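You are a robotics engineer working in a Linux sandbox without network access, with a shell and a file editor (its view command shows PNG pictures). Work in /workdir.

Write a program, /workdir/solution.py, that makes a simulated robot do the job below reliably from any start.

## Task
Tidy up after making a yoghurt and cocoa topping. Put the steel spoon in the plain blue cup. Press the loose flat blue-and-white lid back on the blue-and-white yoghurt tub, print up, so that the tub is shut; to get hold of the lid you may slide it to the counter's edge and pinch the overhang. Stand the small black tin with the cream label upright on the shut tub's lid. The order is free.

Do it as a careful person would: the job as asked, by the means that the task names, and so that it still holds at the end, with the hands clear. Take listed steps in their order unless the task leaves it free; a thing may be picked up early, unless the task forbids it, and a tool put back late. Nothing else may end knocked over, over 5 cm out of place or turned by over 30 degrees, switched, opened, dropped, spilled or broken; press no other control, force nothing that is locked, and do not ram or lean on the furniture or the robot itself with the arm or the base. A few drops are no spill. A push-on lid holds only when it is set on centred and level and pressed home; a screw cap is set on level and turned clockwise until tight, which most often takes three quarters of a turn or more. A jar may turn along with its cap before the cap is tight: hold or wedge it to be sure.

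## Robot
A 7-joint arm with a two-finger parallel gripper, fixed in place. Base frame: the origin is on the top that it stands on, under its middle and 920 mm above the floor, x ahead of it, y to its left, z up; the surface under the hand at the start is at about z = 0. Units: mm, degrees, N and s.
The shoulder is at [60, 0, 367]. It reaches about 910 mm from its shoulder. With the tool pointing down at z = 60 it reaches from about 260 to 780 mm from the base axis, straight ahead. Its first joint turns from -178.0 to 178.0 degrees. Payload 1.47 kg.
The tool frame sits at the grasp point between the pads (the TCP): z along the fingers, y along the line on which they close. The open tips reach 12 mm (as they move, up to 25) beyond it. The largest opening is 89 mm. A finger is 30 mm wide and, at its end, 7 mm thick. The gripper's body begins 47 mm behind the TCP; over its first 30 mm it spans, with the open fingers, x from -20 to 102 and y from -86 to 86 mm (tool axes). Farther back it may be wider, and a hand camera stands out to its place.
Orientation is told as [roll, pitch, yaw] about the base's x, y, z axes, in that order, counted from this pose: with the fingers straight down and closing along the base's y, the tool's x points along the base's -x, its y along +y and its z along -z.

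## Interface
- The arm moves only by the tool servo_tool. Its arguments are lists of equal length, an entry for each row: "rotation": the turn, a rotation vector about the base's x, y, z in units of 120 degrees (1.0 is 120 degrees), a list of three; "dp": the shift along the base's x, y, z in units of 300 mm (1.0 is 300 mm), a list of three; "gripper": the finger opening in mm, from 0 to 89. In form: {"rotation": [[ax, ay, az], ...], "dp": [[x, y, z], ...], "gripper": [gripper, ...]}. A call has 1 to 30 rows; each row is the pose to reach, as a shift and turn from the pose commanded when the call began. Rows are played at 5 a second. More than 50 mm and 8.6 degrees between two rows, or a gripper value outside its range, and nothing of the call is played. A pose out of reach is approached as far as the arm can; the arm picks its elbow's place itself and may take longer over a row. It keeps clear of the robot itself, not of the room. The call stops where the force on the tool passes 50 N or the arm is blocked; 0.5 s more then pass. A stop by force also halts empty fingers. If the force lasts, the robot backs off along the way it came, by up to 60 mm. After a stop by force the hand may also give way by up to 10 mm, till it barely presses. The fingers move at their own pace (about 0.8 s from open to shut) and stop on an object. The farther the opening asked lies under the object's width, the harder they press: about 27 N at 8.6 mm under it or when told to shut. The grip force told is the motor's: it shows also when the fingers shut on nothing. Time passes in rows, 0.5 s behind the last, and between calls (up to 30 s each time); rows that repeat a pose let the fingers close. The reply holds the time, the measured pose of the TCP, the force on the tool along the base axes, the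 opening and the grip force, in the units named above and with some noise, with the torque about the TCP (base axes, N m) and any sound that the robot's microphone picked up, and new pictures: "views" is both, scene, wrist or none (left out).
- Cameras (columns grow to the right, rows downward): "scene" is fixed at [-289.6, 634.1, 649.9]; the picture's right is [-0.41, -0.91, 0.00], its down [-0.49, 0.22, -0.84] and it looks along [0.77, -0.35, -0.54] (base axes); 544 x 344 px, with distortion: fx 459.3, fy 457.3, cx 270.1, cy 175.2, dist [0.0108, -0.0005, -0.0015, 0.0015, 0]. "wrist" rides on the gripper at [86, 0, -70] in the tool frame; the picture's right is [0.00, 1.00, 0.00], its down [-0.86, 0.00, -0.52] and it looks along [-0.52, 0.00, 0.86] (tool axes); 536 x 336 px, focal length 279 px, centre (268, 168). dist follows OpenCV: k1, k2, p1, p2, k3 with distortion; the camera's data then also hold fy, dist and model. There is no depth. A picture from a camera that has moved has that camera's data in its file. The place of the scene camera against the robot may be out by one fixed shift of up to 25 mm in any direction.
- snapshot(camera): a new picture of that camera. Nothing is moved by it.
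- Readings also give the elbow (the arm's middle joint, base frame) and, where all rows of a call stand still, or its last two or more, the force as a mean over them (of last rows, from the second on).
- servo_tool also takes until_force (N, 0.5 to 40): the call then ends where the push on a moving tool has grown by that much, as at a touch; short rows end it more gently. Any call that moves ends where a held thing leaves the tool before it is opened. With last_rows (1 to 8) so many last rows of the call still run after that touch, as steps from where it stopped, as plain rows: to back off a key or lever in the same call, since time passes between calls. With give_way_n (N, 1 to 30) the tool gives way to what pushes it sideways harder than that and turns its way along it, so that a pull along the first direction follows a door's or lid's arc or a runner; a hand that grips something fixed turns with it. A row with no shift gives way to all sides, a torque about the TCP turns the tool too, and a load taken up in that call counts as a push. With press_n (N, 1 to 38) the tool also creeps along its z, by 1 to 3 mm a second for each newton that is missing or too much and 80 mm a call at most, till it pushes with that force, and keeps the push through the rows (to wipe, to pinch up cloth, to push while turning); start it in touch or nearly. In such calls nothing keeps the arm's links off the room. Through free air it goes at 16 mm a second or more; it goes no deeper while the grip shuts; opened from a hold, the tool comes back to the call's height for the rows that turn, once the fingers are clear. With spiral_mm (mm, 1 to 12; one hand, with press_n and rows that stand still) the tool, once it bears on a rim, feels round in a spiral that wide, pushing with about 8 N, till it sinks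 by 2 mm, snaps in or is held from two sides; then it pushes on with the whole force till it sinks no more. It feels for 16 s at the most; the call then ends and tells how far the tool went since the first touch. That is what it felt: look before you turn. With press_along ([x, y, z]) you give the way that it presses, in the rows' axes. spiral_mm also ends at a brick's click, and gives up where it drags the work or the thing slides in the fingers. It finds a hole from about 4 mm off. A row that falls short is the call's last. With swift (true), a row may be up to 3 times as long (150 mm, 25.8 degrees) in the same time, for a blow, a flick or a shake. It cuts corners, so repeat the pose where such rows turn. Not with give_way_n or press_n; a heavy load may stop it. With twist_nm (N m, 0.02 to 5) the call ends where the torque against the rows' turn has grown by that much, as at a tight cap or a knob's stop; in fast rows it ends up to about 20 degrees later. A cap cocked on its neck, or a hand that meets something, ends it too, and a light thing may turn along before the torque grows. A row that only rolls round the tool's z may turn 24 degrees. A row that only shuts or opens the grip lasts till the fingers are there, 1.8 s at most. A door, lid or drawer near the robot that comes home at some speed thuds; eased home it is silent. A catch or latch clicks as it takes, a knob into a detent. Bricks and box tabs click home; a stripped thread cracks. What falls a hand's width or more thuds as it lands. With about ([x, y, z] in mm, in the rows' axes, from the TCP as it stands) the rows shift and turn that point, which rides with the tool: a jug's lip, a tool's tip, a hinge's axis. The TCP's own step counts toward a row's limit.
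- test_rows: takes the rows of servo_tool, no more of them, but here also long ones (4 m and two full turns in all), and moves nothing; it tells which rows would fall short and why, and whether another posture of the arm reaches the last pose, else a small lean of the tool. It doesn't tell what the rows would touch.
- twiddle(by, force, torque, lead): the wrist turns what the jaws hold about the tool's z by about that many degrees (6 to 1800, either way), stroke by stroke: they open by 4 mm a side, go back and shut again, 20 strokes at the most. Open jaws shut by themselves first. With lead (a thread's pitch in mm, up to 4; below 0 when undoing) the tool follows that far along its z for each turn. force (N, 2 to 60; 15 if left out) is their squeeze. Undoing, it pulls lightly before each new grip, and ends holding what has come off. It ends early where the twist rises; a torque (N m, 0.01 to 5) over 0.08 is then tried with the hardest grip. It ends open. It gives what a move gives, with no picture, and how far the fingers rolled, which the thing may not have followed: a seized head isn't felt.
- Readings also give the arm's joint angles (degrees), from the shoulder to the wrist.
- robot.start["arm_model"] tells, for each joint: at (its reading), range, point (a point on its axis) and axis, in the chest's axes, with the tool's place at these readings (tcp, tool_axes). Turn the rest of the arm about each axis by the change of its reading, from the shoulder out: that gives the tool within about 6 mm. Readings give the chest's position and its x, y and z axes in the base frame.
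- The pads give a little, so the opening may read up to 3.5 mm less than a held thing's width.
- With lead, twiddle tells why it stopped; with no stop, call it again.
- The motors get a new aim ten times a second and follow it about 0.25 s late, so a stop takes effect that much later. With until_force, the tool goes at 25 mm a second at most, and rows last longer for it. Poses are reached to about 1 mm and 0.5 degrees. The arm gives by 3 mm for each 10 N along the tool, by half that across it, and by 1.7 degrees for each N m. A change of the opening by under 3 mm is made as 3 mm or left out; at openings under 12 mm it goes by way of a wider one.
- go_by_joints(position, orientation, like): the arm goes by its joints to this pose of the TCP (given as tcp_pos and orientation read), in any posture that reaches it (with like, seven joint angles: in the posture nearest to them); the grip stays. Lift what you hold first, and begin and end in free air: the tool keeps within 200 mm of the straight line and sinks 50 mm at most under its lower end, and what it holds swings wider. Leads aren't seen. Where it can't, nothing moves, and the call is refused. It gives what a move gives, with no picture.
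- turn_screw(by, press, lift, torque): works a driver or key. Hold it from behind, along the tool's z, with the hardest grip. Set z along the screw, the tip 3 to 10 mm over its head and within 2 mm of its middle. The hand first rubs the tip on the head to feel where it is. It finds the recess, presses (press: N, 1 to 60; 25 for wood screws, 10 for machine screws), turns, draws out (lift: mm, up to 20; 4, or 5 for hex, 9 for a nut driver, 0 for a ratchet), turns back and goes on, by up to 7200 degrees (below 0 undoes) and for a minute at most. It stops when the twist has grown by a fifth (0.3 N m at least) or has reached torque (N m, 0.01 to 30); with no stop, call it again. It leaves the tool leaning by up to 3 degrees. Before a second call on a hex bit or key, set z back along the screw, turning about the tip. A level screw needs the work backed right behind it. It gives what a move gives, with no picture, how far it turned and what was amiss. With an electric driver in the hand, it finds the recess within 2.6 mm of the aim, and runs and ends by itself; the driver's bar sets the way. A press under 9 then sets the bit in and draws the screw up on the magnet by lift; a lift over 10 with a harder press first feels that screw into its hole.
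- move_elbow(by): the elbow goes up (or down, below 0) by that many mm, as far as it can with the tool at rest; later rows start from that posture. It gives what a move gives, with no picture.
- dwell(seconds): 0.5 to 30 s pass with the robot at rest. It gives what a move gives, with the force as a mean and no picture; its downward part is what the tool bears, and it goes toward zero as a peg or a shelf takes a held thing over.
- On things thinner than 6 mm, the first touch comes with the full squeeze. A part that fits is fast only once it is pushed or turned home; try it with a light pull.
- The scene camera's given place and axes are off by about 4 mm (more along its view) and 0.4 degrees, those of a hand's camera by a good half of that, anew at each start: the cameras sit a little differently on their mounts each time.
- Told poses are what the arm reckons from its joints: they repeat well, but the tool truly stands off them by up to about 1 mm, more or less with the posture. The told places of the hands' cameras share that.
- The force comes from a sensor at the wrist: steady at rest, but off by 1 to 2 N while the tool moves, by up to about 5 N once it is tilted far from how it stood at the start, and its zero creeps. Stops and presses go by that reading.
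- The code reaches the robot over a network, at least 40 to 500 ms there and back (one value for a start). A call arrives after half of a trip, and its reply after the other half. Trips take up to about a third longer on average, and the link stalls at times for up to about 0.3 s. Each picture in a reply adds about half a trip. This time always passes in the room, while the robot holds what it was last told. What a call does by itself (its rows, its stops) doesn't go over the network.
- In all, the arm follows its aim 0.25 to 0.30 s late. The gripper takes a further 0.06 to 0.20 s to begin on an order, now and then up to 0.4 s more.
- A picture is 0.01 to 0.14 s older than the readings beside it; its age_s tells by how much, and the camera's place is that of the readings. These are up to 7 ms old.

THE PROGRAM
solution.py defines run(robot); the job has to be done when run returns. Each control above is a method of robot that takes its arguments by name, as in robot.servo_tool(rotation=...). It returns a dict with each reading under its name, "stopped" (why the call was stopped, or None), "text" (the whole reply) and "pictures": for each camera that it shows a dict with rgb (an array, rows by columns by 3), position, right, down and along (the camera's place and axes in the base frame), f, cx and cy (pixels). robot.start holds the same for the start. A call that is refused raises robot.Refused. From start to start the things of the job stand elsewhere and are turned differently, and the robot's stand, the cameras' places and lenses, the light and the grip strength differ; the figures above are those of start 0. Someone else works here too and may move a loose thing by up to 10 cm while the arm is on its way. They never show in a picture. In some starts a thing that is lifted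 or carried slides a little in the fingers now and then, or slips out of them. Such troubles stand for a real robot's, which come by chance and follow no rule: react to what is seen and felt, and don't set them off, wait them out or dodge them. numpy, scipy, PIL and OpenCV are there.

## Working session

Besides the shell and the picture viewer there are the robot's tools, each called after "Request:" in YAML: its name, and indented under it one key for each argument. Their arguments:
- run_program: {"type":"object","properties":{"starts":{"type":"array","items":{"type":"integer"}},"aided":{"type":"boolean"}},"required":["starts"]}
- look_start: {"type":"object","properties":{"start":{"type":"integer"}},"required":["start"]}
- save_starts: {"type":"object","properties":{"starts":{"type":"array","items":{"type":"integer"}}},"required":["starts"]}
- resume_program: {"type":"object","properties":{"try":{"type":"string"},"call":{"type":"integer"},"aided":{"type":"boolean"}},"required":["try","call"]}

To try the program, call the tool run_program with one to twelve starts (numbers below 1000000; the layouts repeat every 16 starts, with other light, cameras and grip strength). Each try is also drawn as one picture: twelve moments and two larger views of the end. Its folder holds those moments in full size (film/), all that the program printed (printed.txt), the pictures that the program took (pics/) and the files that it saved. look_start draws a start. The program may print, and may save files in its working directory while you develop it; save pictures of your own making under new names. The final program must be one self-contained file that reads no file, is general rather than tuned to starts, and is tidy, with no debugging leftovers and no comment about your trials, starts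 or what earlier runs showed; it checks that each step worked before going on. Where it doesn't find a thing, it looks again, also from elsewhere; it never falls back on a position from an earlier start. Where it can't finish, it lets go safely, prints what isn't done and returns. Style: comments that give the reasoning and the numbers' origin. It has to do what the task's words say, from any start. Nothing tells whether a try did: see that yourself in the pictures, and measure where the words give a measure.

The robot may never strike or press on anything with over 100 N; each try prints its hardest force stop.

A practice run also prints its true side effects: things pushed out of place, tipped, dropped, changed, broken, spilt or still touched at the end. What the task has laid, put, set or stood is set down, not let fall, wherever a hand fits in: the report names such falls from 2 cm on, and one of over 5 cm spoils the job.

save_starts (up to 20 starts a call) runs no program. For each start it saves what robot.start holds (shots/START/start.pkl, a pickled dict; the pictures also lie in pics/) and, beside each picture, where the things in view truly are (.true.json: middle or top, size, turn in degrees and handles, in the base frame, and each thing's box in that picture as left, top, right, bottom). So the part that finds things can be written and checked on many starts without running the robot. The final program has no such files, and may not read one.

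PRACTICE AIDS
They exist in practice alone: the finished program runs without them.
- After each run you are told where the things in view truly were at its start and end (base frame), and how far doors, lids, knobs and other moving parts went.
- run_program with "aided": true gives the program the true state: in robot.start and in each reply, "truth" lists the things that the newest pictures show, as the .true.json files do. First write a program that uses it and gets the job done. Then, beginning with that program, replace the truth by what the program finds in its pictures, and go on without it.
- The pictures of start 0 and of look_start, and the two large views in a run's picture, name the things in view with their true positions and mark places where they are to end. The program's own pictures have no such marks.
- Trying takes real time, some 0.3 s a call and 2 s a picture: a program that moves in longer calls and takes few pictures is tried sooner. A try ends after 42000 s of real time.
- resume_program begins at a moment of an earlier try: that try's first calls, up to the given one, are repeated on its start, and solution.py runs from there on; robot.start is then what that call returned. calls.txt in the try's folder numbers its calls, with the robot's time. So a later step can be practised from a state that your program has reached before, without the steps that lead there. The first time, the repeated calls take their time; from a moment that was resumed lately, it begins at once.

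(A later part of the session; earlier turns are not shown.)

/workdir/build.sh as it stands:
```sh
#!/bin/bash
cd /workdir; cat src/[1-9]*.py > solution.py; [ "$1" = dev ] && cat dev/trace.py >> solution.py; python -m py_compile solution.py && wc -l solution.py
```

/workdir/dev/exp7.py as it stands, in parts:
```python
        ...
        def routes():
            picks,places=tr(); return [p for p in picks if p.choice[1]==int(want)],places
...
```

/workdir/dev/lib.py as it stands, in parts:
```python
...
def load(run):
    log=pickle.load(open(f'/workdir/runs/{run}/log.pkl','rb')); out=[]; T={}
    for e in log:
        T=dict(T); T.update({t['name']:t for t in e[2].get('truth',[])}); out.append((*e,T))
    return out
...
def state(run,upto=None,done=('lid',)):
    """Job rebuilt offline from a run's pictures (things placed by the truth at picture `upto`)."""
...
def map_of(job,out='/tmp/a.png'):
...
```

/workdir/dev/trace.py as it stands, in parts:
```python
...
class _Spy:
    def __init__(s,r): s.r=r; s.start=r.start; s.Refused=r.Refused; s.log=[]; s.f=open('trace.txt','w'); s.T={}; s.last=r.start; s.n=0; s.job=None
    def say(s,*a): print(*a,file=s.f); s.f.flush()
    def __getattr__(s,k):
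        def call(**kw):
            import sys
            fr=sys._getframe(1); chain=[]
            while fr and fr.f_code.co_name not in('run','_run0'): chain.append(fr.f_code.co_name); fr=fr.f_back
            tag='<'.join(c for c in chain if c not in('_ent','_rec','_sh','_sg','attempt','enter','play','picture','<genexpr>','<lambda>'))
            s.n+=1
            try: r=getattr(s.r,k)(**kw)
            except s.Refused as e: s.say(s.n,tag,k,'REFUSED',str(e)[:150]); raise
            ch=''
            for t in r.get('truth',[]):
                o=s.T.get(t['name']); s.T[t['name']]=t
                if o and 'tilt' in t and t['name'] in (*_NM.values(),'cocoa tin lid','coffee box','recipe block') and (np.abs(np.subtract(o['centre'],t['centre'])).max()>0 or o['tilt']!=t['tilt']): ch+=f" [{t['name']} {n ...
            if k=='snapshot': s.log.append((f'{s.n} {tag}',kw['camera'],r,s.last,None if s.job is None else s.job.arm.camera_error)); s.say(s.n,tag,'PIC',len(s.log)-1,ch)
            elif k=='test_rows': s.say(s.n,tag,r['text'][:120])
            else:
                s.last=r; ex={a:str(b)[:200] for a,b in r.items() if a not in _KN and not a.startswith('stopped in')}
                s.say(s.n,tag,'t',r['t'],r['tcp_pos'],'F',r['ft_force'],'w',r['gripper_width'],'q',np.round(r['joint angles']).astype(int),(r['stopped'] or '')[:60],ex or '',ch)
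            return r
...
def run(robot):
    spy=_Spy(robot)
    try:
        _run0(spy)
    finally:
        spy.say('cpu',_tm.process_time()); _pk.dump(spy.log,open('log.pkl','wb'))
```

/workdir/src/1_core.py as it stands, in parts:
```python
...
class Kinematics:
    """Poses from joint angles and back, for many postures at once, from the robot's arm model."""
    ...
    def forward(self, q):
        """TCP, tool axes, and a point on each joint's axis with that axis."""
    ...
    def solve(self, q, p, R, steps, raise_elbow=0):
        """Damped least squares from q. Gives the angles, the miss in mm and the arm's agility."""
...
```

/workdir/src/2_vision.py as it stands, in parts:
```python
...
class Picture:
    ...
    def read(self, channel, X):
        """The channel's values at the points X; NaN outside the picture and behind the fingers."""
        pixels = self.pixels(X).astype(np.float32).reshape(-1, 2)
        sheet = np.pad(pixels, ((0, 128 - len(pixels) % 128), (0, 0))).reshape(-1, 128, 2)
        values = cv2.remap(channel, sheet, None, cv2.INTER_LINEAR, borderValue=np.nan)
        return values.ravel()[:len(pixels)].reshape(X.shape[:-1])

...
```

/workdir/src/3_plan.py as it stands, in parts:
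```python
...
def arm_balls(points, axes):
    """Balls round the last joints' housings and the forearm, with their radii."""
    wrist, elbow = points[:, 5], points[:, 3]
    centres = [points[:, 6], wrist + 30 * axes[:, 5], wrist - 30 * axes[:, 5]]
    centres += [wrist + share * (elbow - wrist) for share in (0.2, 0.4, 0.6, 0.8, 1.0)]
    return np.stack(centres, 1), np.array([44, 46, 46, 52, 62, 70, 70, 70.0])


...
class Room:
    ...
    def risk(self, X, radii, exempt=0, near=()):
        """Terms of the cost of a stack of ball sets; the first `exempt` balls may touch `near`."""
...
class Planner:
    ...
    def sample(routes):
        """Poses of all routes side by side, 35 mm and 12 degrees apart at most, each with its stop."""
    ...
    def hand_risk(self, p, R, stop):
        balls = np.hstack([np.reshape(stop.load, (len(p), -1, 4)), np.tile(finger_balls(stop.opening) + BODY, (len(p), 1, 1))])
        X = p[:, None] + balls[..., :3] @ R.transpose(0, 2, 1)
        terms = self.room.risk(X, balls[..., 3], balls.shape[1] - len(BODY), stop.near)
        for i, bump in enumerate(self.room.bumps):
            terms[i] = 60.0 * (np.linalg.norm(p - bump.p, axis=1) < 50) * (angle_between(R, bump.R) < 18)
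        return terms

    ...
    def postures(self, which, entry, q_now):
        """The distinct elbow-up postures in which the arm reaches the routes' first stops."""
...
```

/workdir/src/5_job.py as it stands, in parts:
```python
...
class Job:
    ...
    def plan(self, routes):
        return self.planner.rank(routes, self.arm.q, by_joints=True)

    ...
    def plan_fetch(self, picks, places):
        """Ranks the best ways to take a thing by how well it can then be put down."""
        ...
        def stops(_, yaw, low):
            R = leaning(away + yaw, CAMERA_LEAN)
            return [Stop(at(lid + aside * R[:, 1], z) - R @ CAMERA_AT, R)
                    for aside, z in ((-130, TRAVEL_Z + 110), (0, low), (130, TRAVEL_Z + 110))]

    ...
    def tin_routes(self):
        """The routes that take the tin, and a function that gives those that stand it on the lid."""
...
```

View /tmp/a.png

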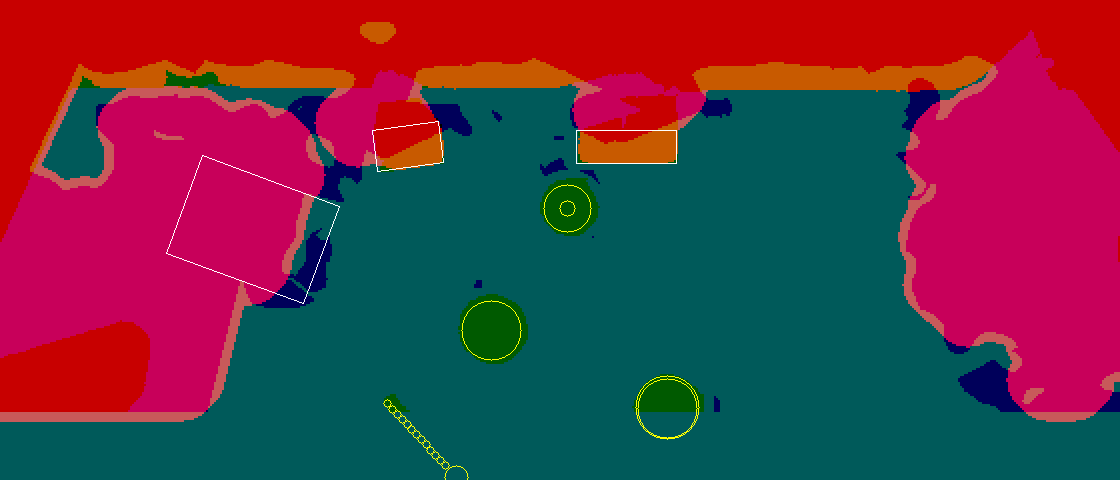

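```bash
cd /workdir && cat >> dev/lib.py <<'E'
def explain(job,stop,q,routes):
    P=job.planner; routes=[r._replace(stops=[stop]+r.stops) for r in routes]; S=P.sample(routes); T=[P.hand_risk(*s) for s in S]
    q=np.tile(q,(len(routes),1)); A=[]
    for p,R,_ in S:
        q,miss,ag=P.kin.solve(q,p,R,5); t=P.room.risk(*arm_balls(*P.kin.forward(q)[2:])); t={'arm '+k:v for k,v in t.items()}
        t['reach']=np.where(miss<2,.5/(ag+.01),np.inf); t['limits']=30*np.exp(-np.degrees(np.minimum(q-P.kin.limits[:,0],P.kin.limits[:,1]-q).min(1))/8); A.append(t)
    T=[{**a,**b} for a,b in zip(T,A)]
    for i,r in enumerate(routes):
        print(np.round(r.choice[:4]),{n:(round(float(max(t[n][i] for t in T)),1),int(np.argmax([t[n][i] for t in T]))) for n in T[0] if max(t[n][i] for t in T)>3},len(S),[s.p.round().tolist() for s in r.stops[1:3]])
E
cat > /tmp/t.py <<'E'
exec(open('/workdir/dev/lib.py').read())
job=state('068_start72',27)
picks,places=job.tin_routes()
P=job.plan(picks)
for p in P[:12]: print(round(p.cost),np.round(p.route.choice),np.degrees(p.last).round())
print([(round(p.cost),np.round(p.route.choice)) for p in job.plan_fetch(picks,places)])
p=P[0]; explain(job,p.route.stops[-1],p.last,places(*p.route.choice))
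E
python /tmp/t.py; grep "seen tin\|seen lid\|seen cup" runs/068_start72/trace.txt | tail -22 | head -12
```

```text
48 [  7.  54. 245.] [-11.  57.  15.  72.   7.  -2. -23.]
49 [  7.  54. 290.] [-10.  52.  14.  73.   8.   2. -21.]
56 [  7.  54. 245.] [-20.  61.  24.  69. -42.   2.  17.]
57 [  7.  54. 290.] [-22.  57.  29.  70. -41.   6.  15.]
57 [  7.  54. 245.] [-21.  62.  26.  68. -48.   3.  20.]
58 [  7.  54. 290.] [-24.  58.  31.  69. -47.   7.  18.]
60 [ -3.  54. 245.] [ 5. 57. -6. 73. 15. -3. -9.]
61 [ -3.  54. 290.] [ 6. 52. -8. 73. 15.  1. -8.]
63 [ -3.  54. 245.] [ 3. 56. -5. 73.  1. -3.  4.]
64 [ -3.  54. 290.] [ 3. 52. -5. 74.  1.  1.  4.]
69 [ -3.  54. 245.] [ 15.  60. -18.  67.  58.   3. -40.]
70 [ -3.  54. 290.] [ 18.  56. -24.  68.  56.   8. -35.]
[(55, array([  7.,  54., 245.])), (56, array([  7.,  54., 290.])), (64, array([  7.,  54., 245.])), (65, array([  7.,  54., 290.])), (66, array([  7.,  54., 245.])), (67, array([  7.,  54., 290.]))]
[-101.   54.    1.  245.] {'reach': (inf, 6), 'limits': (10.8, 7)} 31 [[979.0, 306.0, 245.0], [816.0, 315.0, 220.0]]
[-101.   54.   -1.  245.] {'reach': (inf, 10)} 31 [[662.0, 371.0, 245.0], [816.0, 315.0, 220.0]]
[-91.  54.   1. 245.] {'reach': (inf, 6), 'limits': (6.0, 6)} 31 [[977.0, 335.0, 245.0], [814.0, 315.0, 220.0]]
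[-91.  54.  -1. 245.] {'reach': (inf, 12)} 31 [[653.0, 343.0, 245.0], [814.0, 315.0, 220.0]]
[-81.  54.   1. 245.] {'reach': (inf, 6), 'limits': (10.7, 6)} 31 [[970.0, 363.0, 245.0], [813.0, 315.0, 220.0]]
[-81.  54.  -1. 245.] {'reach': (inf, 14), 'limits': (4.8, 14)} 31 [[649.0, 315.0, 245.0], [813.0, 315.0, 220.0]]
[-71.  54.   1. 245.] {'reach': (inf, 6)} 31 [[957.0, 389.0, 245.0], [811.0, 315.0, 220.0]]
[-71.  54.  -1. 245.] {'reach': (inf, 16), 'limits': (4.8, 16)} 31 [[650.0, 286.0, 245.0], [811.0, 315.0, 220.0]]
[-61.  54.   1. 245.] {'reach': (inf, 7)} 31 [[941.0, 413.0, 245.0], [810.0, 314.0, 220.0]]
[-61.  54.  -1. 245.] {'reach': (inf, 18), 'limits': (13.7, 18)} 31 [[656.0, 258.0, 245.0], [810.0, 314.0, 220.0]]
[-51.  54.   1. 245.] {'reach': (inf, 8), 'limits': (12.1, 8)} 31 [[921.0, 433.0, 245.0], [809.0, 313.0, 220.0]]
[-51.  54.  -1. 245.] {'reach': (inf, 19)} 31 [[667.0, 231.0, 245.0], [809.0, 313.0, 220.0]]
[-41.  54.   1. 245.] {'reach': (inf, 9), 'limits': (5.6, 25)} 31 [[897.0, 450.0, 245.0], [808.0, 312.0, 220.0]]
[-41.  54.  -1. 245.] {'reach': (inf, 20), 'limits': (5.3, 30)} 31 [[683.0, 207.0, 245.0], [808.0, 312.0, 220.0]]
[-31.  54.   1. 245.] {'reach': (inf, 10), 'limits': (6.3, 10)} 31 [[871.0, 462.0, 245.0], [807.0, 311.0, 220.0]]
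[-31.  54.  -1. 245.] {'reach': (3.7, 23)} 31 [[702.0, 186.0, 245.0], [807.0, 311.0, 220.0]]
[-21.  54.   1. 245.] {'arm cup': (inf, 20), 'arm counter': (inf, 23), 'reach': (inf, 11), 'limits': (30.0, 20)} 31 [[843.0, 470.0, 245.0], [807.0, 310.0, 220.0]]
[-21.  54.  -1. 245.] {} 31 [[725.0, 168.0, 245.0], [807.0, 310.0, 220.0]]
[-11.  54.   1. 245.] {'arm cup': (inf, 19), 'reach': (inf, 13), 'limits': (30.0, 18)} 31 [[815.0, 472.0, 245.0], [806.0, 309.0, 220.0]]
[-11.  54.  -1. 245.] {} 31 [[750.0, 155.0, 245.0], [806.0, 309.0, 220.0]]
[ -1.  54.   1. 245.] {'reach': (7.8, 15)} 31 [[786.0, 470.0, 245.0], [806.0, 307.0, 220.0]]
[ -1.  54.  -1. 245.] {} 31 [[778.0, 146.0, 245.0], [806.0, 307.0, 220.0]]
[  9.  54.   1. 245.] {} 31 [[758.0, 463.0, 245.0], [806.0, 306.0, 220.0]]
[  9.  54.  -1. 245.] {} 31 [[806.0, 142.0, 245.0], [806.0, 306.0, 220.0]]
[ 19.  54.   1. 245.] {'reach': (3.0, 30)} 31 [[732.0, 450.0, 245.0], [806.0, 304.0, 220.0]]
[ 19.  54.  -1. 245.] {} 31 [[835.0, 143.0, 245.0], [806.0, 304.0, 220.0]]
[ 29.  54.   1. 245.] {} 31 [[708.0, 434.0, 245.0], [807.0, 303.0, 220.0]]
[ 29.  54.  -1. 245.] {} 31 [[863.0, 149.0, 245.0], [807.0, 303.0, 220.0]]
[ 39.  54.   1. 245.] {} 31 [[688.0, 414.0, 245.0], [808.0, 302.0, 220.0]]
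[ 39.  54.  -1. 245.] {} 31 [[890.0, 160.0, 245.0], [808.0, 302.0, 220.0]]
[ 49.  54.   1. 245.] {} 31 [[671.0, 390.0, 245.0], [809.0, 301.0, 220.0]]
[ 49.  54.  -1. 245.] {'reach': (inf, 14), 'limits': (30.0, 17)} 31 [[914.0, 176.0, 245.0], [809.0, 301.0, 220.0]]
[ 59.  54.   1. 245.] {} 31 [[659.0, 364.0, 245.0], [810.0, 300.0, 220.0]]
[ 59.  54.  -1. 245.] {'reach': (inf, 10), 'limits': (3.2, 12)} 31 [[935.0, 195.0, 245.0], [810.0, 300.0, 220.0]]
[ 69.  54.   1. 245.] {} 31 [[651.0, 336.0, 245.0], [811.0, 300.0, 220.0]]
[ 69.  54.  -1. 245.] {'reach': (inf, 8), 'limits': (30.0, 20)} 31 [[953.0, 218.0, 245.0], [811.0, 300.0, 220.0]]
[ 79.  54.   1. 245.] {'reach': (inf, 24)} 31 [[649.0, 308.0, 245.0], [812.0, 299.0, 220.0]]
[ 79.  54.  -1. 245.] {'reach': (inf, 7), 'limits': (10.1, 8)} 31 [[966.0, 243.0, 245.0], [812.0, 299.0, 220.0]]
    seen lid [639.7 256.3   9.5] 1.00 err [-0.3  0.3]
    seen lid [639.5 256.3   9.5] 0.94 err [-0.5  0.3]
    seen lid [639.5 256.5   9.5] 1.00 err [-0.5  0.5]
    seen lid [811.5 307.5 113. ] 1.00 err [-2.5  1.5]
    seen lid [814. 308. 113.] 1.00 err [-0.  1.]
    seen cup [708.4  38.5  85. ] 0.82 err [-0.6  0.5]
    seen cup [708.3  38.7  85. ] 1.00 err [-0.7  0.7]
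    seen tin [918.8 -10.5 115. ] 0.82 err [-0.2  0.5]
    seen cup [708.1  39.   85. ] 0.89 err [-0.9  1. ]
    seen cup [708.1  39.   85. ] 0.89 err [-0.9  1. ]
    seen tin [919.  -10.7 115. ] 1.00 err [-0.   0.3]
    seen lid [811.9 306.9 113. ] 1.00 err [-0.1 -0.1]
```

```bash
cd /workdir && grep -n "seen\|PIC" runs/068_start72/trace.txt | cut -c1-120 | head -70
```

```text
1:1 first_sight_of_lid<get_bearings PIC 0 
2:2 first_sight_of_lid<get_bearings PIC 1 
4:4 view<first_sight_of_lid<get_bearings PIC 2 
5:    seen lid [684.1 213.4   9.5] 1.00 err [ 4.1 -0.6]
7:6 view<survey<get_bearings PIC 3 
9:8 view<survey<get_bearings PIC 4 
11:10 view<survey<get_bearings PIC 5 
13:12 view<survey<get_bearings PIC 6 
15:14 view<survey<get_bearings PIC 7 
17:16 view<survey<get_bearings PIC 8 
19:18 view<survey<get_bearings PIC 9 
21:20 view<survey<get_bearings PIC 10 
22:    seen tub [816.9 307.5 109. ] 0.93 err [4.9 0.5]
23:    seen cup [712.3  35.6  85. ] 0.89 err [ 3.3 -2.4]
24:    seen tin [922.3 -11.2 115. ] 0.97 err [ 3.3 -0.2]
25:    seen spoon [517.2 155.2   6. ] 0.62 err [ 1.6 -1.8]
30:24 calibrate<get_bearings PIC 11 
31:    seen lid [682.3 216.9   9.5] 1.00 err [2.3 2.9]
33:26 calibrate<get_bearings PIC 12 
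34:    seen lid [681.  217.8   9.5] 1.00 err [1.  3.8]
36:28 calibrate<get_bearings PIC 13 
37:    seen lid [680.7 218.3   9.5] 1.00 err [0.7 4.3]
42:32 calibrate<get_bearings PIC 14 
43:    seen lid [682.6 211.6   9.5] 1.00 err [ 2.6 -2.4]
45:34 calibrate<get_bearings PIC 15 
46:    seen lid [683.4 212.4   9.5] 1.00 err [ 3.4 -1.6]
48:36 calibrate<get_bearings PIC 16 
49:    seen lid [684.3 213.2   9.5] 1.00 err [ 4.3 -0.8]
51:38 view<find<shut_tub PIC 17 
52:    seen tub [811.2 307.2 109. ] 0.93 err [-0.8  0.2]
53:    seen cup [708.5  38.3  85. ] 0.93 err [-0.5  0.3]
54:    seen lid [680.1 214.    9.5] 1.00 err [0.1 0. ]
60:43 glance<push_lid<shut_tub PIC 18 
61:    seen lid [680.2 214.3   9.5] 1.00 err [0.2 0.3]
65:    seen lid [639.1 255.5   9.5] 1.00 err [-0.9 -0.5]
72:53 view<find<shut_tub PIC 19 
73:    seen tub [811.7 307.5 109. ] 0.92 err [-0.3  0.5]
74:    seen spoon [512.8 151.3   6. ] 0.63 err [-2.8 -5.7]
75:    seen lid [639.7 256.3   9.5] 1.00 err [-0.3  0.3]
77:55 view<find<shut_tub PIC 20 
78:    seen lid [639.5 256.3   9.5] 0.94 err [-0.5  0.3]
79:    seen tub [811.5 307.5 109. ] 0.84 err [-0.5  0.5]
85:60 glance<cover_tub<shut_tub PIC 21 
86:    seen lid [639.5 256.5   9.5] 1.00 err [-0.5  0.5]
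93:67 cover_tub<shut_tub PIC 22 
98:71 cover_tub<shut_tub PIC 23 
100:    seen tub [811.5 307.5 109. ] 0.84 err [-0.5  0.5]
102:73 cover_tub<shut_tub PIC 24  [lid [816 306 140] tilt 7 yaw -118.0]
104:    seen tub [811.5 307.5 109. ] 0.84 err [-0.5  0.5]
111:80 cover_tub<shut_tub PIC 25 
112:    seen tub [811.5 307.5 109. ] 0.84 err [-0.5  0.5]
113:    seen lid [811.5 307.5 113. ] 1.00 err [-2.5  1.5]
122:89 view<find<shut_tub PIC 26 
123:    seen lid [814. 308. 113.] 1.00 err [-0.  1.]
146:107 view<find<spoon_in_cup<stow_spoon PIC 27 
147:    seen cup [708.4  38.5  85. ] 0.82 err [-0.6  0.5]
149:109 view<find<stow_spoon PIC 28 
150:    seen spoon [516.3 157.    6. ] 0.71 err [0.6 0. ]
156:114 glance<stow_spoon PIC 29 
157:    seen spoon [516.2 155.9   6. ] 0.64 err [ 0.5 -1. ]
159:116 glance<stow_spoon PIC 30 
160:    seen spoon [516.3 155.1   6. ] 0.75 err [ 0.6 -1.8]
167:123 glance<stow_spoon PIC 31 
168:    seen cup [708.3  38.7  85. ] 1.00 err [-0.7  0.7]
177:132 view<find<spoon_in_cup<stow_spoon PIC 32 
178:    seen tin [918.8 -10.5 115. ] 0.82 err [-0.2  0.5]
179:    seen cup [708.1  39.   85. ] 0.89 err [-0.9  1. ]
180:    seen cup [708.1  39.   85. ] 0.89 err [-0.9  1. ]
182:134 view<find<tin_on_tub<stand_tin PIC 33 
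183:    seen tin [919.  -10.7 115. ] 1.00 err [-0.   0.3]
```

```bash
cd /workdir && python - <<'E'
s=open('dev/trace.py').read()
s=s.replace("s.log=[]; s.f","s.log=[]; s.all=[]; s.f")
s=s.replace("except s.Refused as e: s.say","except s.Refused as e: s.all.append((k,None)); s.say")
s=s.replace("            ch=''\n","            ch=''; s.all.append((k,r))\n")
s=s.replace("_pk.dump(spy.log,open('log.pkl','wb'))","f=open('log.pkl','wb'); P=_pk.Pickler(f); P.dump(spy.log); P.dump((dict(robot.start),spy.all)); f.close()")
open('dev/trace.py','w').write(s)
E
cat >> dev/lib.py <<'E'
class _Halt(BaseException): pass
def replay(run_name,upto):
    """Runs the program on a run's recorded replies, up to (not including) call `upto`; gives the Job."""
    U=pickle.Unpickler(open(f'/workdir/runs/{run_name}/log.pkl','rb')); U.load(); start,calls=U.load(); jobs=[]
    class R:
        Refused=type('Refused',(Exception,),{}); n=0
        def __getattr__(s,k):
            def call(**kw):
                s.n+=1
                if s.n>=upto: raise _Halt()
                kind,r=calls[s.n-1]
                if kind!=k: print('diverged at',s.n,kind,k); raise _Halt()
                if r is None: raise s.Refused()
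                return r
            return call
    r=R(); r.start=start; init=Job.__init__
    Job.__init__=lambda s,r:(init(s,r),jobs.append(s))[0]
    try: run(r)
    except _Halt: pass
    Job.__init__=init; jobs[0].L=load(run_name)
    return jobs[0]
E
./build.sh dev
```

```text
1709 solution.py
```

Request:
run_program:
  starts: [72]
  aided: true

```text
start 72: the program ran to its end; ended at 316 s after 168 calls; force stops 0; side effects: none; picture: runs/069_start72/film.png
truly, at the start (base frame, mm): cupping spoon middle [518.0, 90.0, 7.0], turned 92.0 degrees; bean cup middle [709.0, 38.0, 43.0], turned 33.0 degrees; dairy tub middle [812.0, 307.0, 55.0], turned 68.0 degrees; cocoa tin middle [919.0, -11.0, 43.0], turned 106.0 degrees; lid middle [680.0, 214.0, 5.0], turned -135.0 degrees; kettle lid middle [574.0, -297.0, 215.0], turned to -0.0 degrees (shut 0.0, open 82.0); kettle middle [562.0, -322.0, 114.0], turned -115.0 degrees; kettle switch middle [464.0, -303.0, 38.0], turned to -0.0 degrees (shut 0.0, open 14.0); kettle base middle [575.0, -293.0, 12.0], turned -115.0 degrees
truly, at the end (base frame, mm): cupping spoon middle [714.0, 6.0, 73.0], turned 99.0 degrees; bean cup middle [709.0, 38.0, 43.0], turned 33.0 degrees; lid middle [812.0, 307.0, 108.0], turned -113.0 degrees; cocoa tin lid middle [813.0, 308.0, 213.0], turned 147.0 degrees
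truly, parts that move: kettle lid turns from 0 (shut) to 82 (open) degrees: -0 at the start, -0 to -0 on the way, -0 at the end; kettle switch turns from 0 (shut) to 14 (open) degrees: -0 at the start, -0 to -0 on the way, -0 at the end; bottle fridge door turns from 0 (shut) to 100 (open) degrees: 0 at the start, 0 to 0 on the way, 0 at the end
stand_tin: there is no clear way to the tin
All is done.
```

```bash
cd /workdir; python dev/sum.py 069; grep -n "foresee\|plans the tin" -B1 runs/069_start72/trace.txt | cut -c1-240; n=$(grep -B1 -m1 "foresee" runs/069_start72/trace.txt | head -1 | cut -d' ' -f1); cat > /tmp/t.py <<E
exec(open('/workdir/dev/lib.py').read())
job=replay('069_start72',$n+1); map_of(job)
picks,places=job.tin_routes()
P=job.plan(picks)
for p in P[:12]: print(round(p.cost),np.round(p.route.choice),np.degrees(p.last).round())
print([(round(p.cost),np.round(p.route.choice)) for p in job.plan_fetch(picks,places)])
P=job.planner; samples=P.sample(picks); terms=[P.hand_risk(*s) for s in samples]
W={n:np.max([t[n] for t in terms],0) for n in terms[0]}
for i,r in enumerate(picks):
    if r.choice[2]==245 and abs(r.choice[0])<20: print(np.round(r.choice),{n:round(float(v[i]),1) for n,v in W.items() if v[i]>0.5})
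E
python /tmp/t.py
```

```text
069_start72 t 315.9 lid:23.8 lid:23.8 lid:8.1 lid:17.2  hold [-0. -0.4 65.7] 0.5 /[-1.1, 0.7, 66.2] lid:4.8 1N@142.6 11N@142.1 19N@141.6 25N@141.4 3N@141.0*B 2N@141.2 f38.6 finf finf f38.6 spoon:38.9 tin:- 
    ! there is no clear way to the tin @135
    tin:110.8
137-103 move<leave<press_lid<shut_tub t 188.9 [755.8, 288.9, 310.6] F [-0.2, 0.0, 0.8] w 0.0 q [24 38 -2 77 -2 35  6]   
138:    foresee [] 38.6 [  0 260] [-81.  55.  90. 260.]
139:    foresee [] inf None None
140:    foresee ['cup', 'spoon'] inf None None
141:    foresee ['tin'] 38.6 [  0 260] [-81.  55.  90. 260.]
--
185-    seen lid [811.6 307.5 113. ] 1.00 err [-0.4  0.5]
186:    plans the tin []  cam [0.44 3.25 3.32 0.08 0.04 0.18]
--
193-    seen lid [811.6 307.4 113. ] 1.00 err [-0.4  0.4]
194:    plans the tin [(110.8, [-3.0, 54.0, 245.0]), (111.8, [-3.0, 54.0, 290.0])] [ 18.  61. -24.  65.  67.   6. -44.] cam [0.44 3.25 3.32 0.08 0.04 0.18]
[]
[-13.  36. 245.] {'tin': 26.1, 'counter': 0.6, 'clutter': 2.7}
[-13.  42. 245.] {'tin': inf, 'counter': 0.6, 'clutter': 2.4}
[-13.  48. 245.] {'cup': 1.6, 'tin': inf, 'counter': 0.6, 'clutter': 2.4}
[-13.  54. 245.] {'cup': 7.1, 'tin': 23.3, 'counter': 0.6, 'clutter': 2.4}
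[-13.  60. 245.] {'cup': inf, 'tin': 18.1, 'counter': 0.6, 'clutter': 2.4}
[-13.  66. 245.] {'cup': inf, 'tin': 13.3, 'counter': 0.6, 'clutter': 2.4}
[ -3.  36. 245.] {'tin': 26.1, 'counter': 0.6, 'clutter': 2.5}
[ -3.  42. 245.] {'tin': inf, 'counter': 0.6, 'clutter': 2.4}
[ -3.  48. 245.] {'cup': 1.3, 'tin': inf, 'counter': 0.6, 'clutter': 2.4}
[ -3.  54. 245.] {'cup': 5.6, 'tin': 23.3, 'counter': 0.6, 'clutter': 2.4}
[ -3.  60. 245.] {'cup': 26.7, 'tin': 18.1, 'counter': 0.6, 'clutter': 2.4}
[ -3.  66. 245.] {'cup': inf, 'tin': 13.3, 'counter': 0.6, 'clutter': 2.4}
[  7.  36. 245.] {'tin': 26.1, 'counter': 0.6, 'clutter': 2.4}
[  7.  42. 245.] {'tin': inf, 'counter': 0.6, 'clutter': 2.4}
[  7.  48. 245.] {'tin': inf, 'counter': 0.6, 'clutter': 2.4}
[  7.  54. 245.] {'cup': 1.7, 'tin': 23.3, 'counter': 0.6, 'clutter': 2.4}
[  7.  60. 245.] {'cup': 4.8, 'tin': 18.1, 'counter': 0.6, 'clutter': 2.4}
[  7.  66. 245.] {'cup': 9.6, 'tin': 13.3, 'counter': 0.6, 'clutter': 2.4}
[ 17.  36. 245.] {'tin': 26.1, 'counter': 0.6, 'clutter': 2.4}
[ 17.  42. 245.] {'tin': inf, 'counter': 0.6, 'clutter': 2.4}
[ 17.  48. 245.] {'tin': inf, 'counter': 0.6, 'clutter': 2.4}
[ 17.  54. 245.] {'tin': 23.3, 'counter': 0.6, 'clutter': 2.4}
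[ 17.  60. 245.] {'cup': 0.5, 'tin': 18.1, 'counter': 0.6, 'clutter': 2.4}
[ 17.  66. 245.] {'cup': 1.5, 'tin': 13.3, 'counter': 0.6, 'clutter': 2.4}
```

View /tmp/a.png

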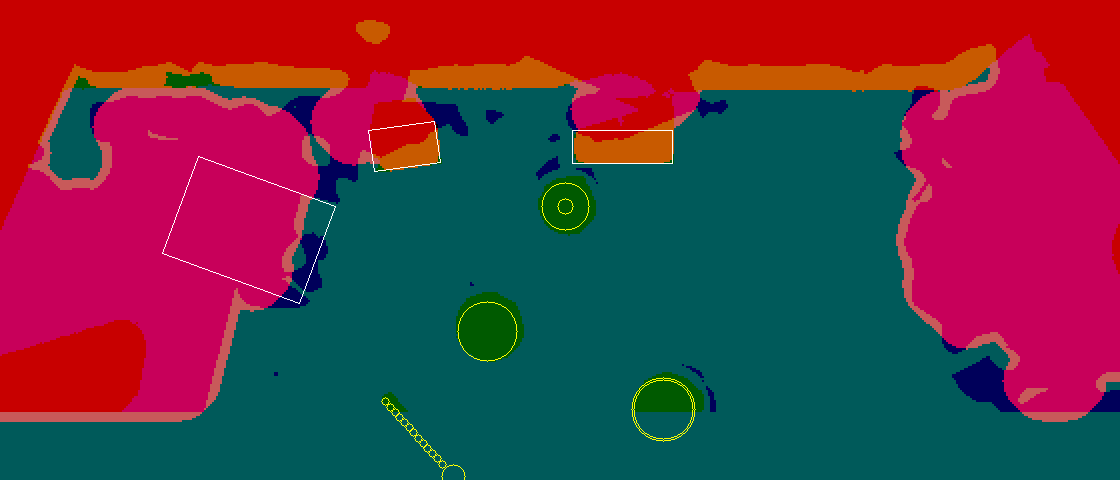

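```bash
cd /workdir && cat >> dev/lib.py <<'E'
def explain_entry(job,routes):
    P=job.planner; S=P.sample(routes); which,q=P.postures(np.arange(len(routes)),S[0],job.arm.q); q0=q; A=[]; Q=[]
    for p,R,st in S:
        q,miss,ag=P.kin.solve(q,p[which],R[which],5); t=P.room.risk(*arm_balls(*P.kin.forward(q)[2:])); t={'arm '+k:v for k,v in t.items()}
        t['reach']=np.where(miss<2,.5/(ag+.01),np.inf); t['miss']=miss*3; t['limits']=30*np.exp(-np.degrees(np.minimum(q-P.kin.limits[:,0],P.kin.limits[:,1]-q).min(1))/8); A.append({**t,**P.hand_risk(p[which],R[which],st._replace(load=[st.load[w] for w in which]))}); Q.append(q)
    for i,w in enumerate(which):
        print(np.round(routes[w].choice[:4]),np.degrees(q0[i]).round(),np.degrees(q[i]).round(),{n:(round(float(max(t[n][i] for t in A)),1),int(np.argmax([t[n][i] for t in A]))) for n in A[0] if max(t[n][i] for t in A)>3},len(S))
E
cat > /tmp/t.py <<E
exec(open('/workdir/dev/lib.py').read())
job=replay('069_start72',104)
picks,places=job.tin_routes()
explain_entry(job,[r for r in picks if r.choice[2]==245 and abs(r.choice[0]-7)<15 and r.choice[1]<61])
print(job.kinematics.shoulder, job.kinematics.points.round(1))
s=pickle.load(open('/workdir/shots/8/start.pkl','rb')); K=Kinematics(s); print(K.shoulder)
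E
python /tmp/t.py
```

```text
[ -3.  36. 245.] [ 1. 39. -2. 80. -1. 25.  4.] [ 0. 61. -2. 51. -0. 31.  3.] {'reach': (inf, 10), 'miss': (57.3, 10), 'limits': (8.4, 10), 'tin': (26.1, 10)} 17
[ -3.  42. 245.] [ -3.  36.   3.  89. -12.  14.  12.] [ -3.  58.   4.  61. -12.  19.  10.] {'reach': (inf, 10), 'miss': (42.1, 10), 'tin': (inf, 10)} 17
[ -3.  42. 245.] [ 4. 36. -5. 89.  2. 13.  2.] [ 2. 58. -4. 61.  2. 19.  2.] {'reach': (inf, 10), 'miss': (41.6, 10), 'tin': (inf, 10)} 17
[ -3.  48. 245.] [ -9.  35.   7.  93. -34.   4.  31.] [  7. 106.  20.  -3. -16.  76.  -8.] {'arm cup': (inf, 13), 'arm counter': (inf, 14), 'reach': (inf, 10), 'miss': (2351.9, 15), 'limits': (30.0, 12), 'tin': (inf, 10)} 17
[ -3.  48. 245.] [ -6.  35.   4.  94. -28.   4.  26.] [  5. 105.  15.  -3. -14.  77.  -6.] {'arm cup': (inf, 13), 'arm counter': (inf, 14), 'reach': (inf, 10), 'miss': (2244.5, 15), 'limits': (30.0, 12), 'tin': (inf, 10)} 17
[ -3.  48. 245.] [ 4. 34. -5. 96.  0.  2.  4.] [ -1. 101.  -4.  -3.   1.  77.   5.] {'arm cup': (inf, 13), 'arm counter': (inf, 14), 'reach': (inf, 10), 'miss': (2076.0, 15), 'limits': (30.0, 12), 'tin': (inf, 10)} 17
[ -3.  48. 245.] [ 1. 34. -3. 95. -8.  2. 10.] [  0. 100.   2.  -3.  -3.  78.   1.] {'arm cup': (inf, 13), 'arm counter': (inf, 14), 'reach': (inf, 10), 'miss': (2063.8, 15), 'limits': (30.0, 12), 'tin': (inf, 10)} 17
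[ -3.  48. 245.] [  -0.   58.    4.   37.  171.  -38. -172.] [ 21.  64. -35.  62.  61.  18. -31.] {'reach': (inf, 4), 'miss': (146.8, 9), 'limits': (19.9, 0), 'tin': (inf, 10)} 17
[ -3.  48. 245.] [ 10.  35. -10.  95.  16.   3.  -9.] [ -5. 106. -16.  -3.   9.  76.  10.] {'arm cup': (21.3, 13), 'arm counter': (inf, 14), 'reach': (inf, 10), 'miss': (2246.2, 15), 'limits': (30.0, 12), 'tin': (inf, 10)} 17
[ -3.  48. 245.] [  9.  35. -10.  95.  14.   3.  -8.] [ -5. 105. -14.  -3.   9.  76.  10.] {'arm cup': (24.6, 13), 'arm counter': (inf, 14), 'reach': (inf, 10), 'miss': (2221.8, 15), 'limits': (30.0, 12), 'tin': (inf, 10)} 17
[ -3.  54. 245.] [ -5.  35.  -2.  93. -64.  -4.  62.] [  30.  100.   -0.   10.  -44.  160. -121.] {'arm cup': (13.5, 10), 'arm counter': (inf, 13), 'reach': (inf, 10), 'miss': (3454.0, 15), 'limits': (30.0, 12), 'cup': (5.6, 8), 'tin': (23.3, 10)} 17
[ -3.  54. 245.] [  5.  34.  -7. 101.  -0.  -9.   5.] [-1. 97. -7. -3.  2. 86.  7.] {'arm cup': (inf, 13), 'arm counter': (inf, 14), 'reach': (inf, 10), 'miss': (2065.3, 15), 'limits': (30.0, 12), 'cup': (5.6, 8), 'tin': (23.3, 10)} 17
[ -3.  54. 245.] [  6.  34.  -6. 100.  12.  -9.  -7.] [ -7. 107. -21.  -3.  11.  83.  17.] {'arm cup': (11.7, 10), 'arm counter': (inf, 13), 'arm clutter': (53.5, 14), 'reach': (inf, 10), 'miss': (2469.8, 15), 'limits': (30.0, 12), 'cup': (5.6, 8), 'tin': (23.3, 10)} 17
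[ -3.  54. 245.] [ 12.  36.  -7.  94.  56.  -6. -47.] [-58. 118.   2.  -3.  95. 165. 175.] {'arm cup': (7.5, 10), 'arm counter': (inf, 13), 'arm clutter': (inf, 13), 'reach': (inf, 10), 'miss': (3548.2, 15), 'limits': (30.0, 12), 'cup': (5.6, 8), 'tin': (23.3, 10)} 17
[ -3.  54. 245.] [ 10.  36.  -6.  96.  48.  -7. -40.] [-37.  98.   0.  19.  60. 160. 149.] {'arm cup': (7.4, 10), 'arm counter': (inf, 13), 'arm clutter': (inf, 13), 'reach': (inf, 10), 'miss': (3326.8, 15), 'limits': (30.0, 12), 'cup': (5.6, 8), 'tin': (23.3, 10)} 17
[ -3.  60. 245.] [  8.  35. -11. 104.  -4. -19.  10.] [  3.  59.  -7.  74.  -3. -12.  10.] {'arm cup': (inf, 9), 'reach': (inf, 10), 'miss': (15.6, 10), 'limits': (3.1, 10), 'cup': (26.7, 8), 'tin': (18.1, 10)} 17
[ -3.  60. 245.] [  -7.   37.    2.   82. -131.   -2.  129.] [ 174.   88.   59.   -3.  -70.  178. -175.] {'arm cup': (20.6, 10), 'reach': (inf, 10), 'miss': (4630.3, 15), 'limits': (30.0, 12), 'cup': (26.7, 8), 'tin': (18.1, 10)} 17
[ -3.  60. 245.] [ -1.  36.   6. 102.  24. -20. -23.] [  3.  59.  -3.  73.  14. -12. -10.] {'arm cup': (inf, 10), 'reach': (inf, 10), 'miss': (27.2, 10), 'limits': (3.2, 10), 'cup': (26.7, 8), 'tin': (18.1, 10)} 17
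[ -3.  60. 245.] [  4.  35.  -3. 104.   9. -19.  -4.] [  3.  59.  -5.  74.   4. -12.   2.] {'arm cup': (inf, 10), 'reach': (inf, 10), 'miss': (18.1, 10), 'limits': (3.0, 10), 'cup': (26.7, 8), 'tin': (18.1, 10)} 17
[ -3.  60. 245.] [ -2.  36.   8. 102.  27. -20. -26.] [  3.  59.  -2.  73.  15. -12. -10.] {'arm cup': (inf, 10), 'reach': (inf, 10), 'miss': (25.5, 10), 'limits': (3.2, 10), 'cup': (26.7, 8), 'tin': (18.1, 10)} 17
[ -3.  60. 245.] [ -3.  36.   9. 102.  29. -20. -28.] [  3.  59.  -2.  73.  15. -12. -11.] {'arm cup': (inf, 10), 'reach': (inf, 10), 'miss': (24.5, 10), 'limits': (3.2, 10), 'cup': (26.7, 8), 'tin': (18.1, 10)} 17
[ -3.  60. 245.] [  12.   39.  -10.   78.  146.   -5. -137.] [-166.   85.  -49.   -3.   81.  178.  175.] {'arm cup': (inf, 10), 'arm clutter': (inf, 13), 'reach': (inf, 9), 'miss': (4548.4, 15), 'limits': (30.0, 12), 'cup': (26.7, 8), 'tin': (18.1, 10)} 17
[ -3.  60. 245.] [ 12.  36. -18. 103. -16. -19.  25.] [  3.  59.  -9.  73. -11. -12.  18.] {'arm cup': (inf, 10), 'reach': (inf, 10), 'miss': (18.2, 10), 'cup': (26.7, 8), 'tin': (18.1, 10)} 17
[  7.  36. 245.] [-15.  40.  17.  79.  -8.  26.  -7.] [ -6.  62.   9.  50.  -3.  32. -10.] {'reach': (inf, 10), 'miss': (59.1, 10), 'limits': (13.8, 10), 'tin': (26.1, 10)} 17
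[  7.  36. 245.] [ -5.  39.   4.  79.   8.  26. -16.] [ -5.  62.   6.  50.   2.  32. -12.] {'reach': (inf, 10), 'miss': (57.8, 10), 'limits': (13.5, 10), 'tin': (26.1, 10)} 17
[  7.  36. 245.] [ -2.  39.  -1.  79.  14.  27. -20.] [ -4.  62.   5.  50.   4.  32. -13.] {'reach': (inf, 10), 'miss': (58.2, 10), 'limits': (14.1, 10), 'tin': (26.1, 10)} 17
[  7.  42. 245.] [-10.  37.  10.  88.   7.  15. -17.] [ -6.  59.   7.  60.   5.  20. -15.] {'reach': (inf, 10), 'miss': (48.6, 10), 'tin': (inf, 10)} 17
[  7.  42. 245.] [ -1.  36.  -1.  87.  23.  16. -29.] [ -1.  58.  -1.  60.  18.  21. -22.] {'reach': (inf, 10), 'miss': (46.7, 10), 'tin': (inf, 10)} 17
[  7.  42. 245.] [ -7.  36.   7.  88.  12.  15. -21.] [ -4.  58.   4.  60.   9.  20. -17.] {'reach': (inf, 10), 'miss': (48.5, 10), 'tin': (inf, 10)} 17
[  7.  42. 245.] [  2.  36.  -4.  87.  27.  17. -31.] [  0.  59.  -3.  60.  20.  21. -24.] {'reach': (inf, 10), 'miss': (45.7, 10), 'tin': (inf, 10)} 17
[  7.  48. 245.] [-21.  37.  21.  95.  -9.   4.  -8.] [  4. 107.  20.  -3.  -7.  76. -18.] {'arm cup': (inf, 13), 'arm counter': (inf, 14), 'reach': (inf, 10), 'miss': (2307.7, 15), 'limits': (30.0, 13), 'tin': (inf, 10)} 17
[  7.  48. 245.] [-18.  36.  18.  95.  -0.   4. -14.] [  1. 105.  14.  -3.  -3.  78. -16.] {'arm cup': (inf, 13), 'arm counter': (inf, 14), 'reach': (inf, 10), 'miss': (2184.6, 15), 'limits': (30.0, 13), 'tin': (inf, 10)} 17
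[  7.  48. 245.] [  1.  35.  -1.  92.  43.   8. -47.] [  1.  57.  -2.  65.  33.  12. -36.] {'reach': (inf, 10), 'miss': (17.8, 10), 'tin': (inf, 10)} 17
[  7.  48. 245.] [ -6.  35.   7.  93.  31.   6. -38.] [ -3.  57.   4.  66.  21.  10. -29.] {'reach': (inf, 10), 'miss': (15.1, 10), 'tin': (inf, 10)} 17
[  7.  48. 245.] [  2.  35.  -2.  91.  44.   8. -48.] [  2.  57.  -3.  65.  34.  12. -37.] {'reach': (inf, 10), 'miss': (18.2, 10), 'tin': (inf, 10)} 17
[  7.  48. 245.] [  -6.   63.   -2.   27. -163.  -43.  160.] [-29.  69.  47.  61. -64.  21.  21.] {'reach': (inf, 3), 'miss': (180.0, 9), 'limits': (6.6, 0), 'tin': (inf, 10)} 17
[  7.  48. 245.] [ -8.  64.  16.  25. 175. -44. 167.] [ 24.  67. -46.  61.  88.  28. 175.] {'reach': (inf, 3), 'miss': (1240.9, 15), 'limits': (30.0, 0), 'tin': (inf, 10)} 17
[  7.  54. 245.] [-26.  38.  23.  97. -36.  -6.  16.] [  40.  105.    3.   17.  -90.  159. -175.] {'arm cup': (4.7, 10), 'arm counter': (inf, 13), 'reach': (inf, 10), 'miss': (3430.0, 14), 'limits': (30.0, 12), 'tin': (23.3, 10)} 17
[  7.  54. 245.] [-25.  38.  23.  98. -31.  -6.  12.] [  20.   87.   -3.   40.  -13.  160. -107.] {'arm cup': (4.4, 10), 'arm counter': (inf, 13), 'reach': (inf, 10), 'miss': (3326.3, 14), 'limits': (30.0, 12), 'tin': (23.3, 10)} 17
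[  7.  54. 245.] [-21.  36.  24. 100.  10.  -7. -26.] [ -1. 102.  11.  -3.   1.  81. -15.] {'arm cup': (inf, 13), 'arm counter': (inf, 13), 'reach': (inf, 10), 'miss': (2151.2, 15), 'limits': (30.0, 12), 'tin': (23.3, 10)} 17
[  7.  54. 245.] [-16.  48.  21.  58. 175. -23. 167.] [ 17.  62. -27.  62.  87.  16. 175.] {'reach': (inf, 7), 'miss': (1259.9, 15), 'limits': (30.0, 0), 'tin': (23.3, 10)} 17
[  7.  54. 245.] [  2.  35.   1.  90.  76.   4. -79.] [-95. 118. -10.  -3.  79. 175. 175.] {'arm cup': (6.4, 10), 'arm counter': (inf, 13), 'arm clutter': (inf, 13), 'reach': (inf, 10), 'miss': (3904.4, 15), 'limits': (30.0, 12), 'tin': (23.3, 10)} 17
[  7.  54. 245.] [  -7.   46.   -5.   62. -136.  -24.  131.] [ 133.  118.   38.   -3.  -79.  178. -175.] {'arm cup': (5.8, 10), 'arm stand': (inf, 16), 'arm clutter': (7.4, 16), 'reach': (inf, 7), 'miss': (4047.8, 15), 'limits': (30.0, 12), 'tin': (23.3, 10)} 17
[  7.  60. 245.] [-12.  38.   1.  96. -53. -20.  41.] [ 156.  118.   48.   -3.  -57.  178. -175.] {'arm cup': (inf, 10), 'arm clutter': (7.4, 16), 'reach': (inf, 10), 'miss': (4057.6, 14), 'limits': (30.0, 12), 'cup': (4.8, 8), 'tin': (18.1, 10)} 17
[  7.  60. 245.] [-11.  38.  -2.  95. -56. -21.  45.] [ 158.  118.   50.   -3.  -57.  178. -175.] {'arm cup': (inf, 10), 'arm counter': (3.5, 15), 'arm clutter': (7.4, 16), 'reach': (inf, 10), 'miss': (4070.6, 14), 'limits': (30.0, 12), 'cup': (4.8, 8), 'tin': (18.1, 10)} 17
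[  7.  60. 245.] [-21.  38.  16. 101. -27. -17.  10.] [  82.  118.    9.   -3.  -78.  177. -175.] {'arm cup': (20.2, 10), 'arm stand': (7.3, 16), 'arm counter': (inf, 13), 'reach': (inf, 10), 'miss': (3713.3, 14), 'limits': (30.0, 12), 'cup': (4.8, 8), 'tin': (18.1, 10)} 17
[  7.  60. 245.] [-23.  38.  20. 102. -19. -17.   1.] [  40.  104.    5.   21.  -85.  166. -175.] {'arm cup': (19.5, 10), 'arm counter': (inf, 13), 'reach': (inf, 10), 'miss': (3482.8, 14), 'limits': (30.0, 12), 'cup': (4.8, 8), 'tin': (18.1, 10)} 17
[  7.  60. 245.] [ -25.   43.   23.   75. -147.   -9.  126.] [ 150.  102.   43.   -3.  -80.  178. -175.] {'arm cup': (inf, 10), 'arm clutter': (5.7, 16), 'reach': (inf, 9), 'miss': (4249.2, 15), 'limits': (30.0, 12), 'cup': (4.8, 8), 'tin': (18.1, 10)} 17
[  7.  60. 245.] [-23.  43.  27.  72. 173. -10. 167.] [-14.  82.  77.  28.  93. -30. 175.] {'arm cup': (3.8, 10), 'reach': (inf, 9), 'miss': (1186.0, 11), 'limits': (30.0, 9), 'cup': (4.8, 8), 'tin': (18.1, 10)} 17
[  7.  60. 245.] [   2.   35.    0.   87.  113.    5. -116.] [ 11.  60. -15.  61.  98.  10. -89.] {'arm cup': (10.1, 10), 'reach': (inf, 10), 'miss': (35.2, 10), 'limits': (3.2, 10), 'cup': (4.8, 8), 'tin': (18.1, 10)} 17
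[ 17.  36. 245.] [-12.  42.  10.  75.  13.  31. -33.] [ -4.  88.  11.   1.   3.  57. -25.] {'reach': (inf, 9), 'miss': (75.9, 11), 'limits': (17.7, 16), 'tin': (26.1, 10)} 17
[ 17.  36. 245.] [ -5.  41.  -0.  74.  24.  33. -39.] [ -4.  88.   7.   1.   8.  57. -25.] {'reach': (inf, 9), 'miss': (76.7, 10), 'limits': (17.7, 16), 'tin': (26.1, 10)} 17
[ 17.  42. 245.] [-10.  38.   7.  82.  30.  23. -46.] [ -7.  60.   8.  56.  18.  26. -37.] {'reach': (inf, 10), 'miss': (79.1, 10), 'limits': (3.6, 10), 'tin': (inf, 10)} 17
[ 17.  42. 245.] [-19.  39.  19.  84.  14.  21. -37.] [-12.  61.  16.  56.   7.  25. -31.] {'reach': (inf, 10), 'miss': (65.1, 10), 'limits': (3.0, 10), 'tin': (inf, 10)} 17
[ 17.  42. 245.] [-11.  38.   9.  83.  27.  22. -45.] [ -8.  61.  10.  56.  16.  26. -36.] {'reach': (inf, 10), 'miss': (76.1, 10), 'limits': (3.4, 10), 'tin': (inf, 10)} 17
[ 17.  42. 245.] [ -4.  38.  -0.  82.  37.  25. -51.] [ -5.  60.   4.  55.  24.  27. -39.] {'reach': (inf, 10), 'miss': (88.1, 10), 'limits': (4.0, 10), 'tin': (inf, 10)} 17
[ 17.  48. 245.] [-21.  38.  22.  89.  29.  12. -52.] [-11.  59.  15.  62.  22.  16. -44.] {'reach': (inf, 10), 'miss': (36.7, 10), 'tin': (inf, 10)} 17
[ 17.  48. 245.] [-25.  39.  26.  90.  21.  11. -46.] [-13.  60.  19.  63.  15.  15. -40.] {'reach': (inf, 10), 'miss': (35.7, 10), 'tin': (inf, 10)} 17
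[ 17.  48. 245.] [ -4.  36.   0.  86.  54.  19. -67.] [  0.  59.  -5.  60.  50.  22. -58.] {'reach': (inf, 10), 'miss': (42.3, 10), 'tin': (inf, 10)} 17
[ 17.  54. 245.] [ -14.   57.   -1.   45. -134.  -38.  122.] [-34.  74.  54.  63. -57.  14.  -0.] {'reach': (inf, 5), 'miss': (134.9, 8), 'limits': (6.1, 10), 'tin': (23.3, 10)} 17
[ 17.  54. 245.] [ -3.  35.   0.  88.  75.  17. -87.] [  1.  58.  -5.  62.  69.  18. -75.] {'reach': (inf, 10), 'miss': (37.1, 10), 'tin': (23.3, 10)} 17
[ 17.  60. 245.] [ -18.   49.   -0.   69. -102.  -31.   85.] [ 119.   82.   33.   -3. -101.  177. -175.] {'arm cup': (4.3, 10), 'arm clutter': (3.8, 6), 'reach': (inf, 7), 'miss': (4163.5, 15), 'limits': (30.0, 12), 'tin': (18.1, 10)} 17
[ 17.  60. 245.] [ -23.   50.   10.   68. -113.  -27.   90.] [ 119.   82.   33.   -3. -101.  177. -175.] {'arm cup': (4.3, 10), 'arm clutter': (6.9, 6), 'reach': (inf, 7), 'miss': (4162.0, 15), 'limits': (30.0, 12), 'tin': (18.1, 10)} 17
[ 17.  60. 245.] [  -4.   34.    0.   89.   96.   18. -107.] [  4.  58.  -9.  62.  92.  20. -94.] {'reach': (inf, 10), 'miss': (37.0, 10), 'tin': (18.1, 10)} 17
[ 59.9   0.  367. ] [[  59.9    0.   367. ]
 [  59.9    0.   367. ]
 [  21.    55.2  652.2]
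 [  64.    27.2  663.4]
 [ 348.1 -170.7  605. ]
 [ 348.1 -170.7  605. ]
 [ 409.5 -215.3  507.9]]
[6.010e+01 1.120e-01 3.672e+02]
```

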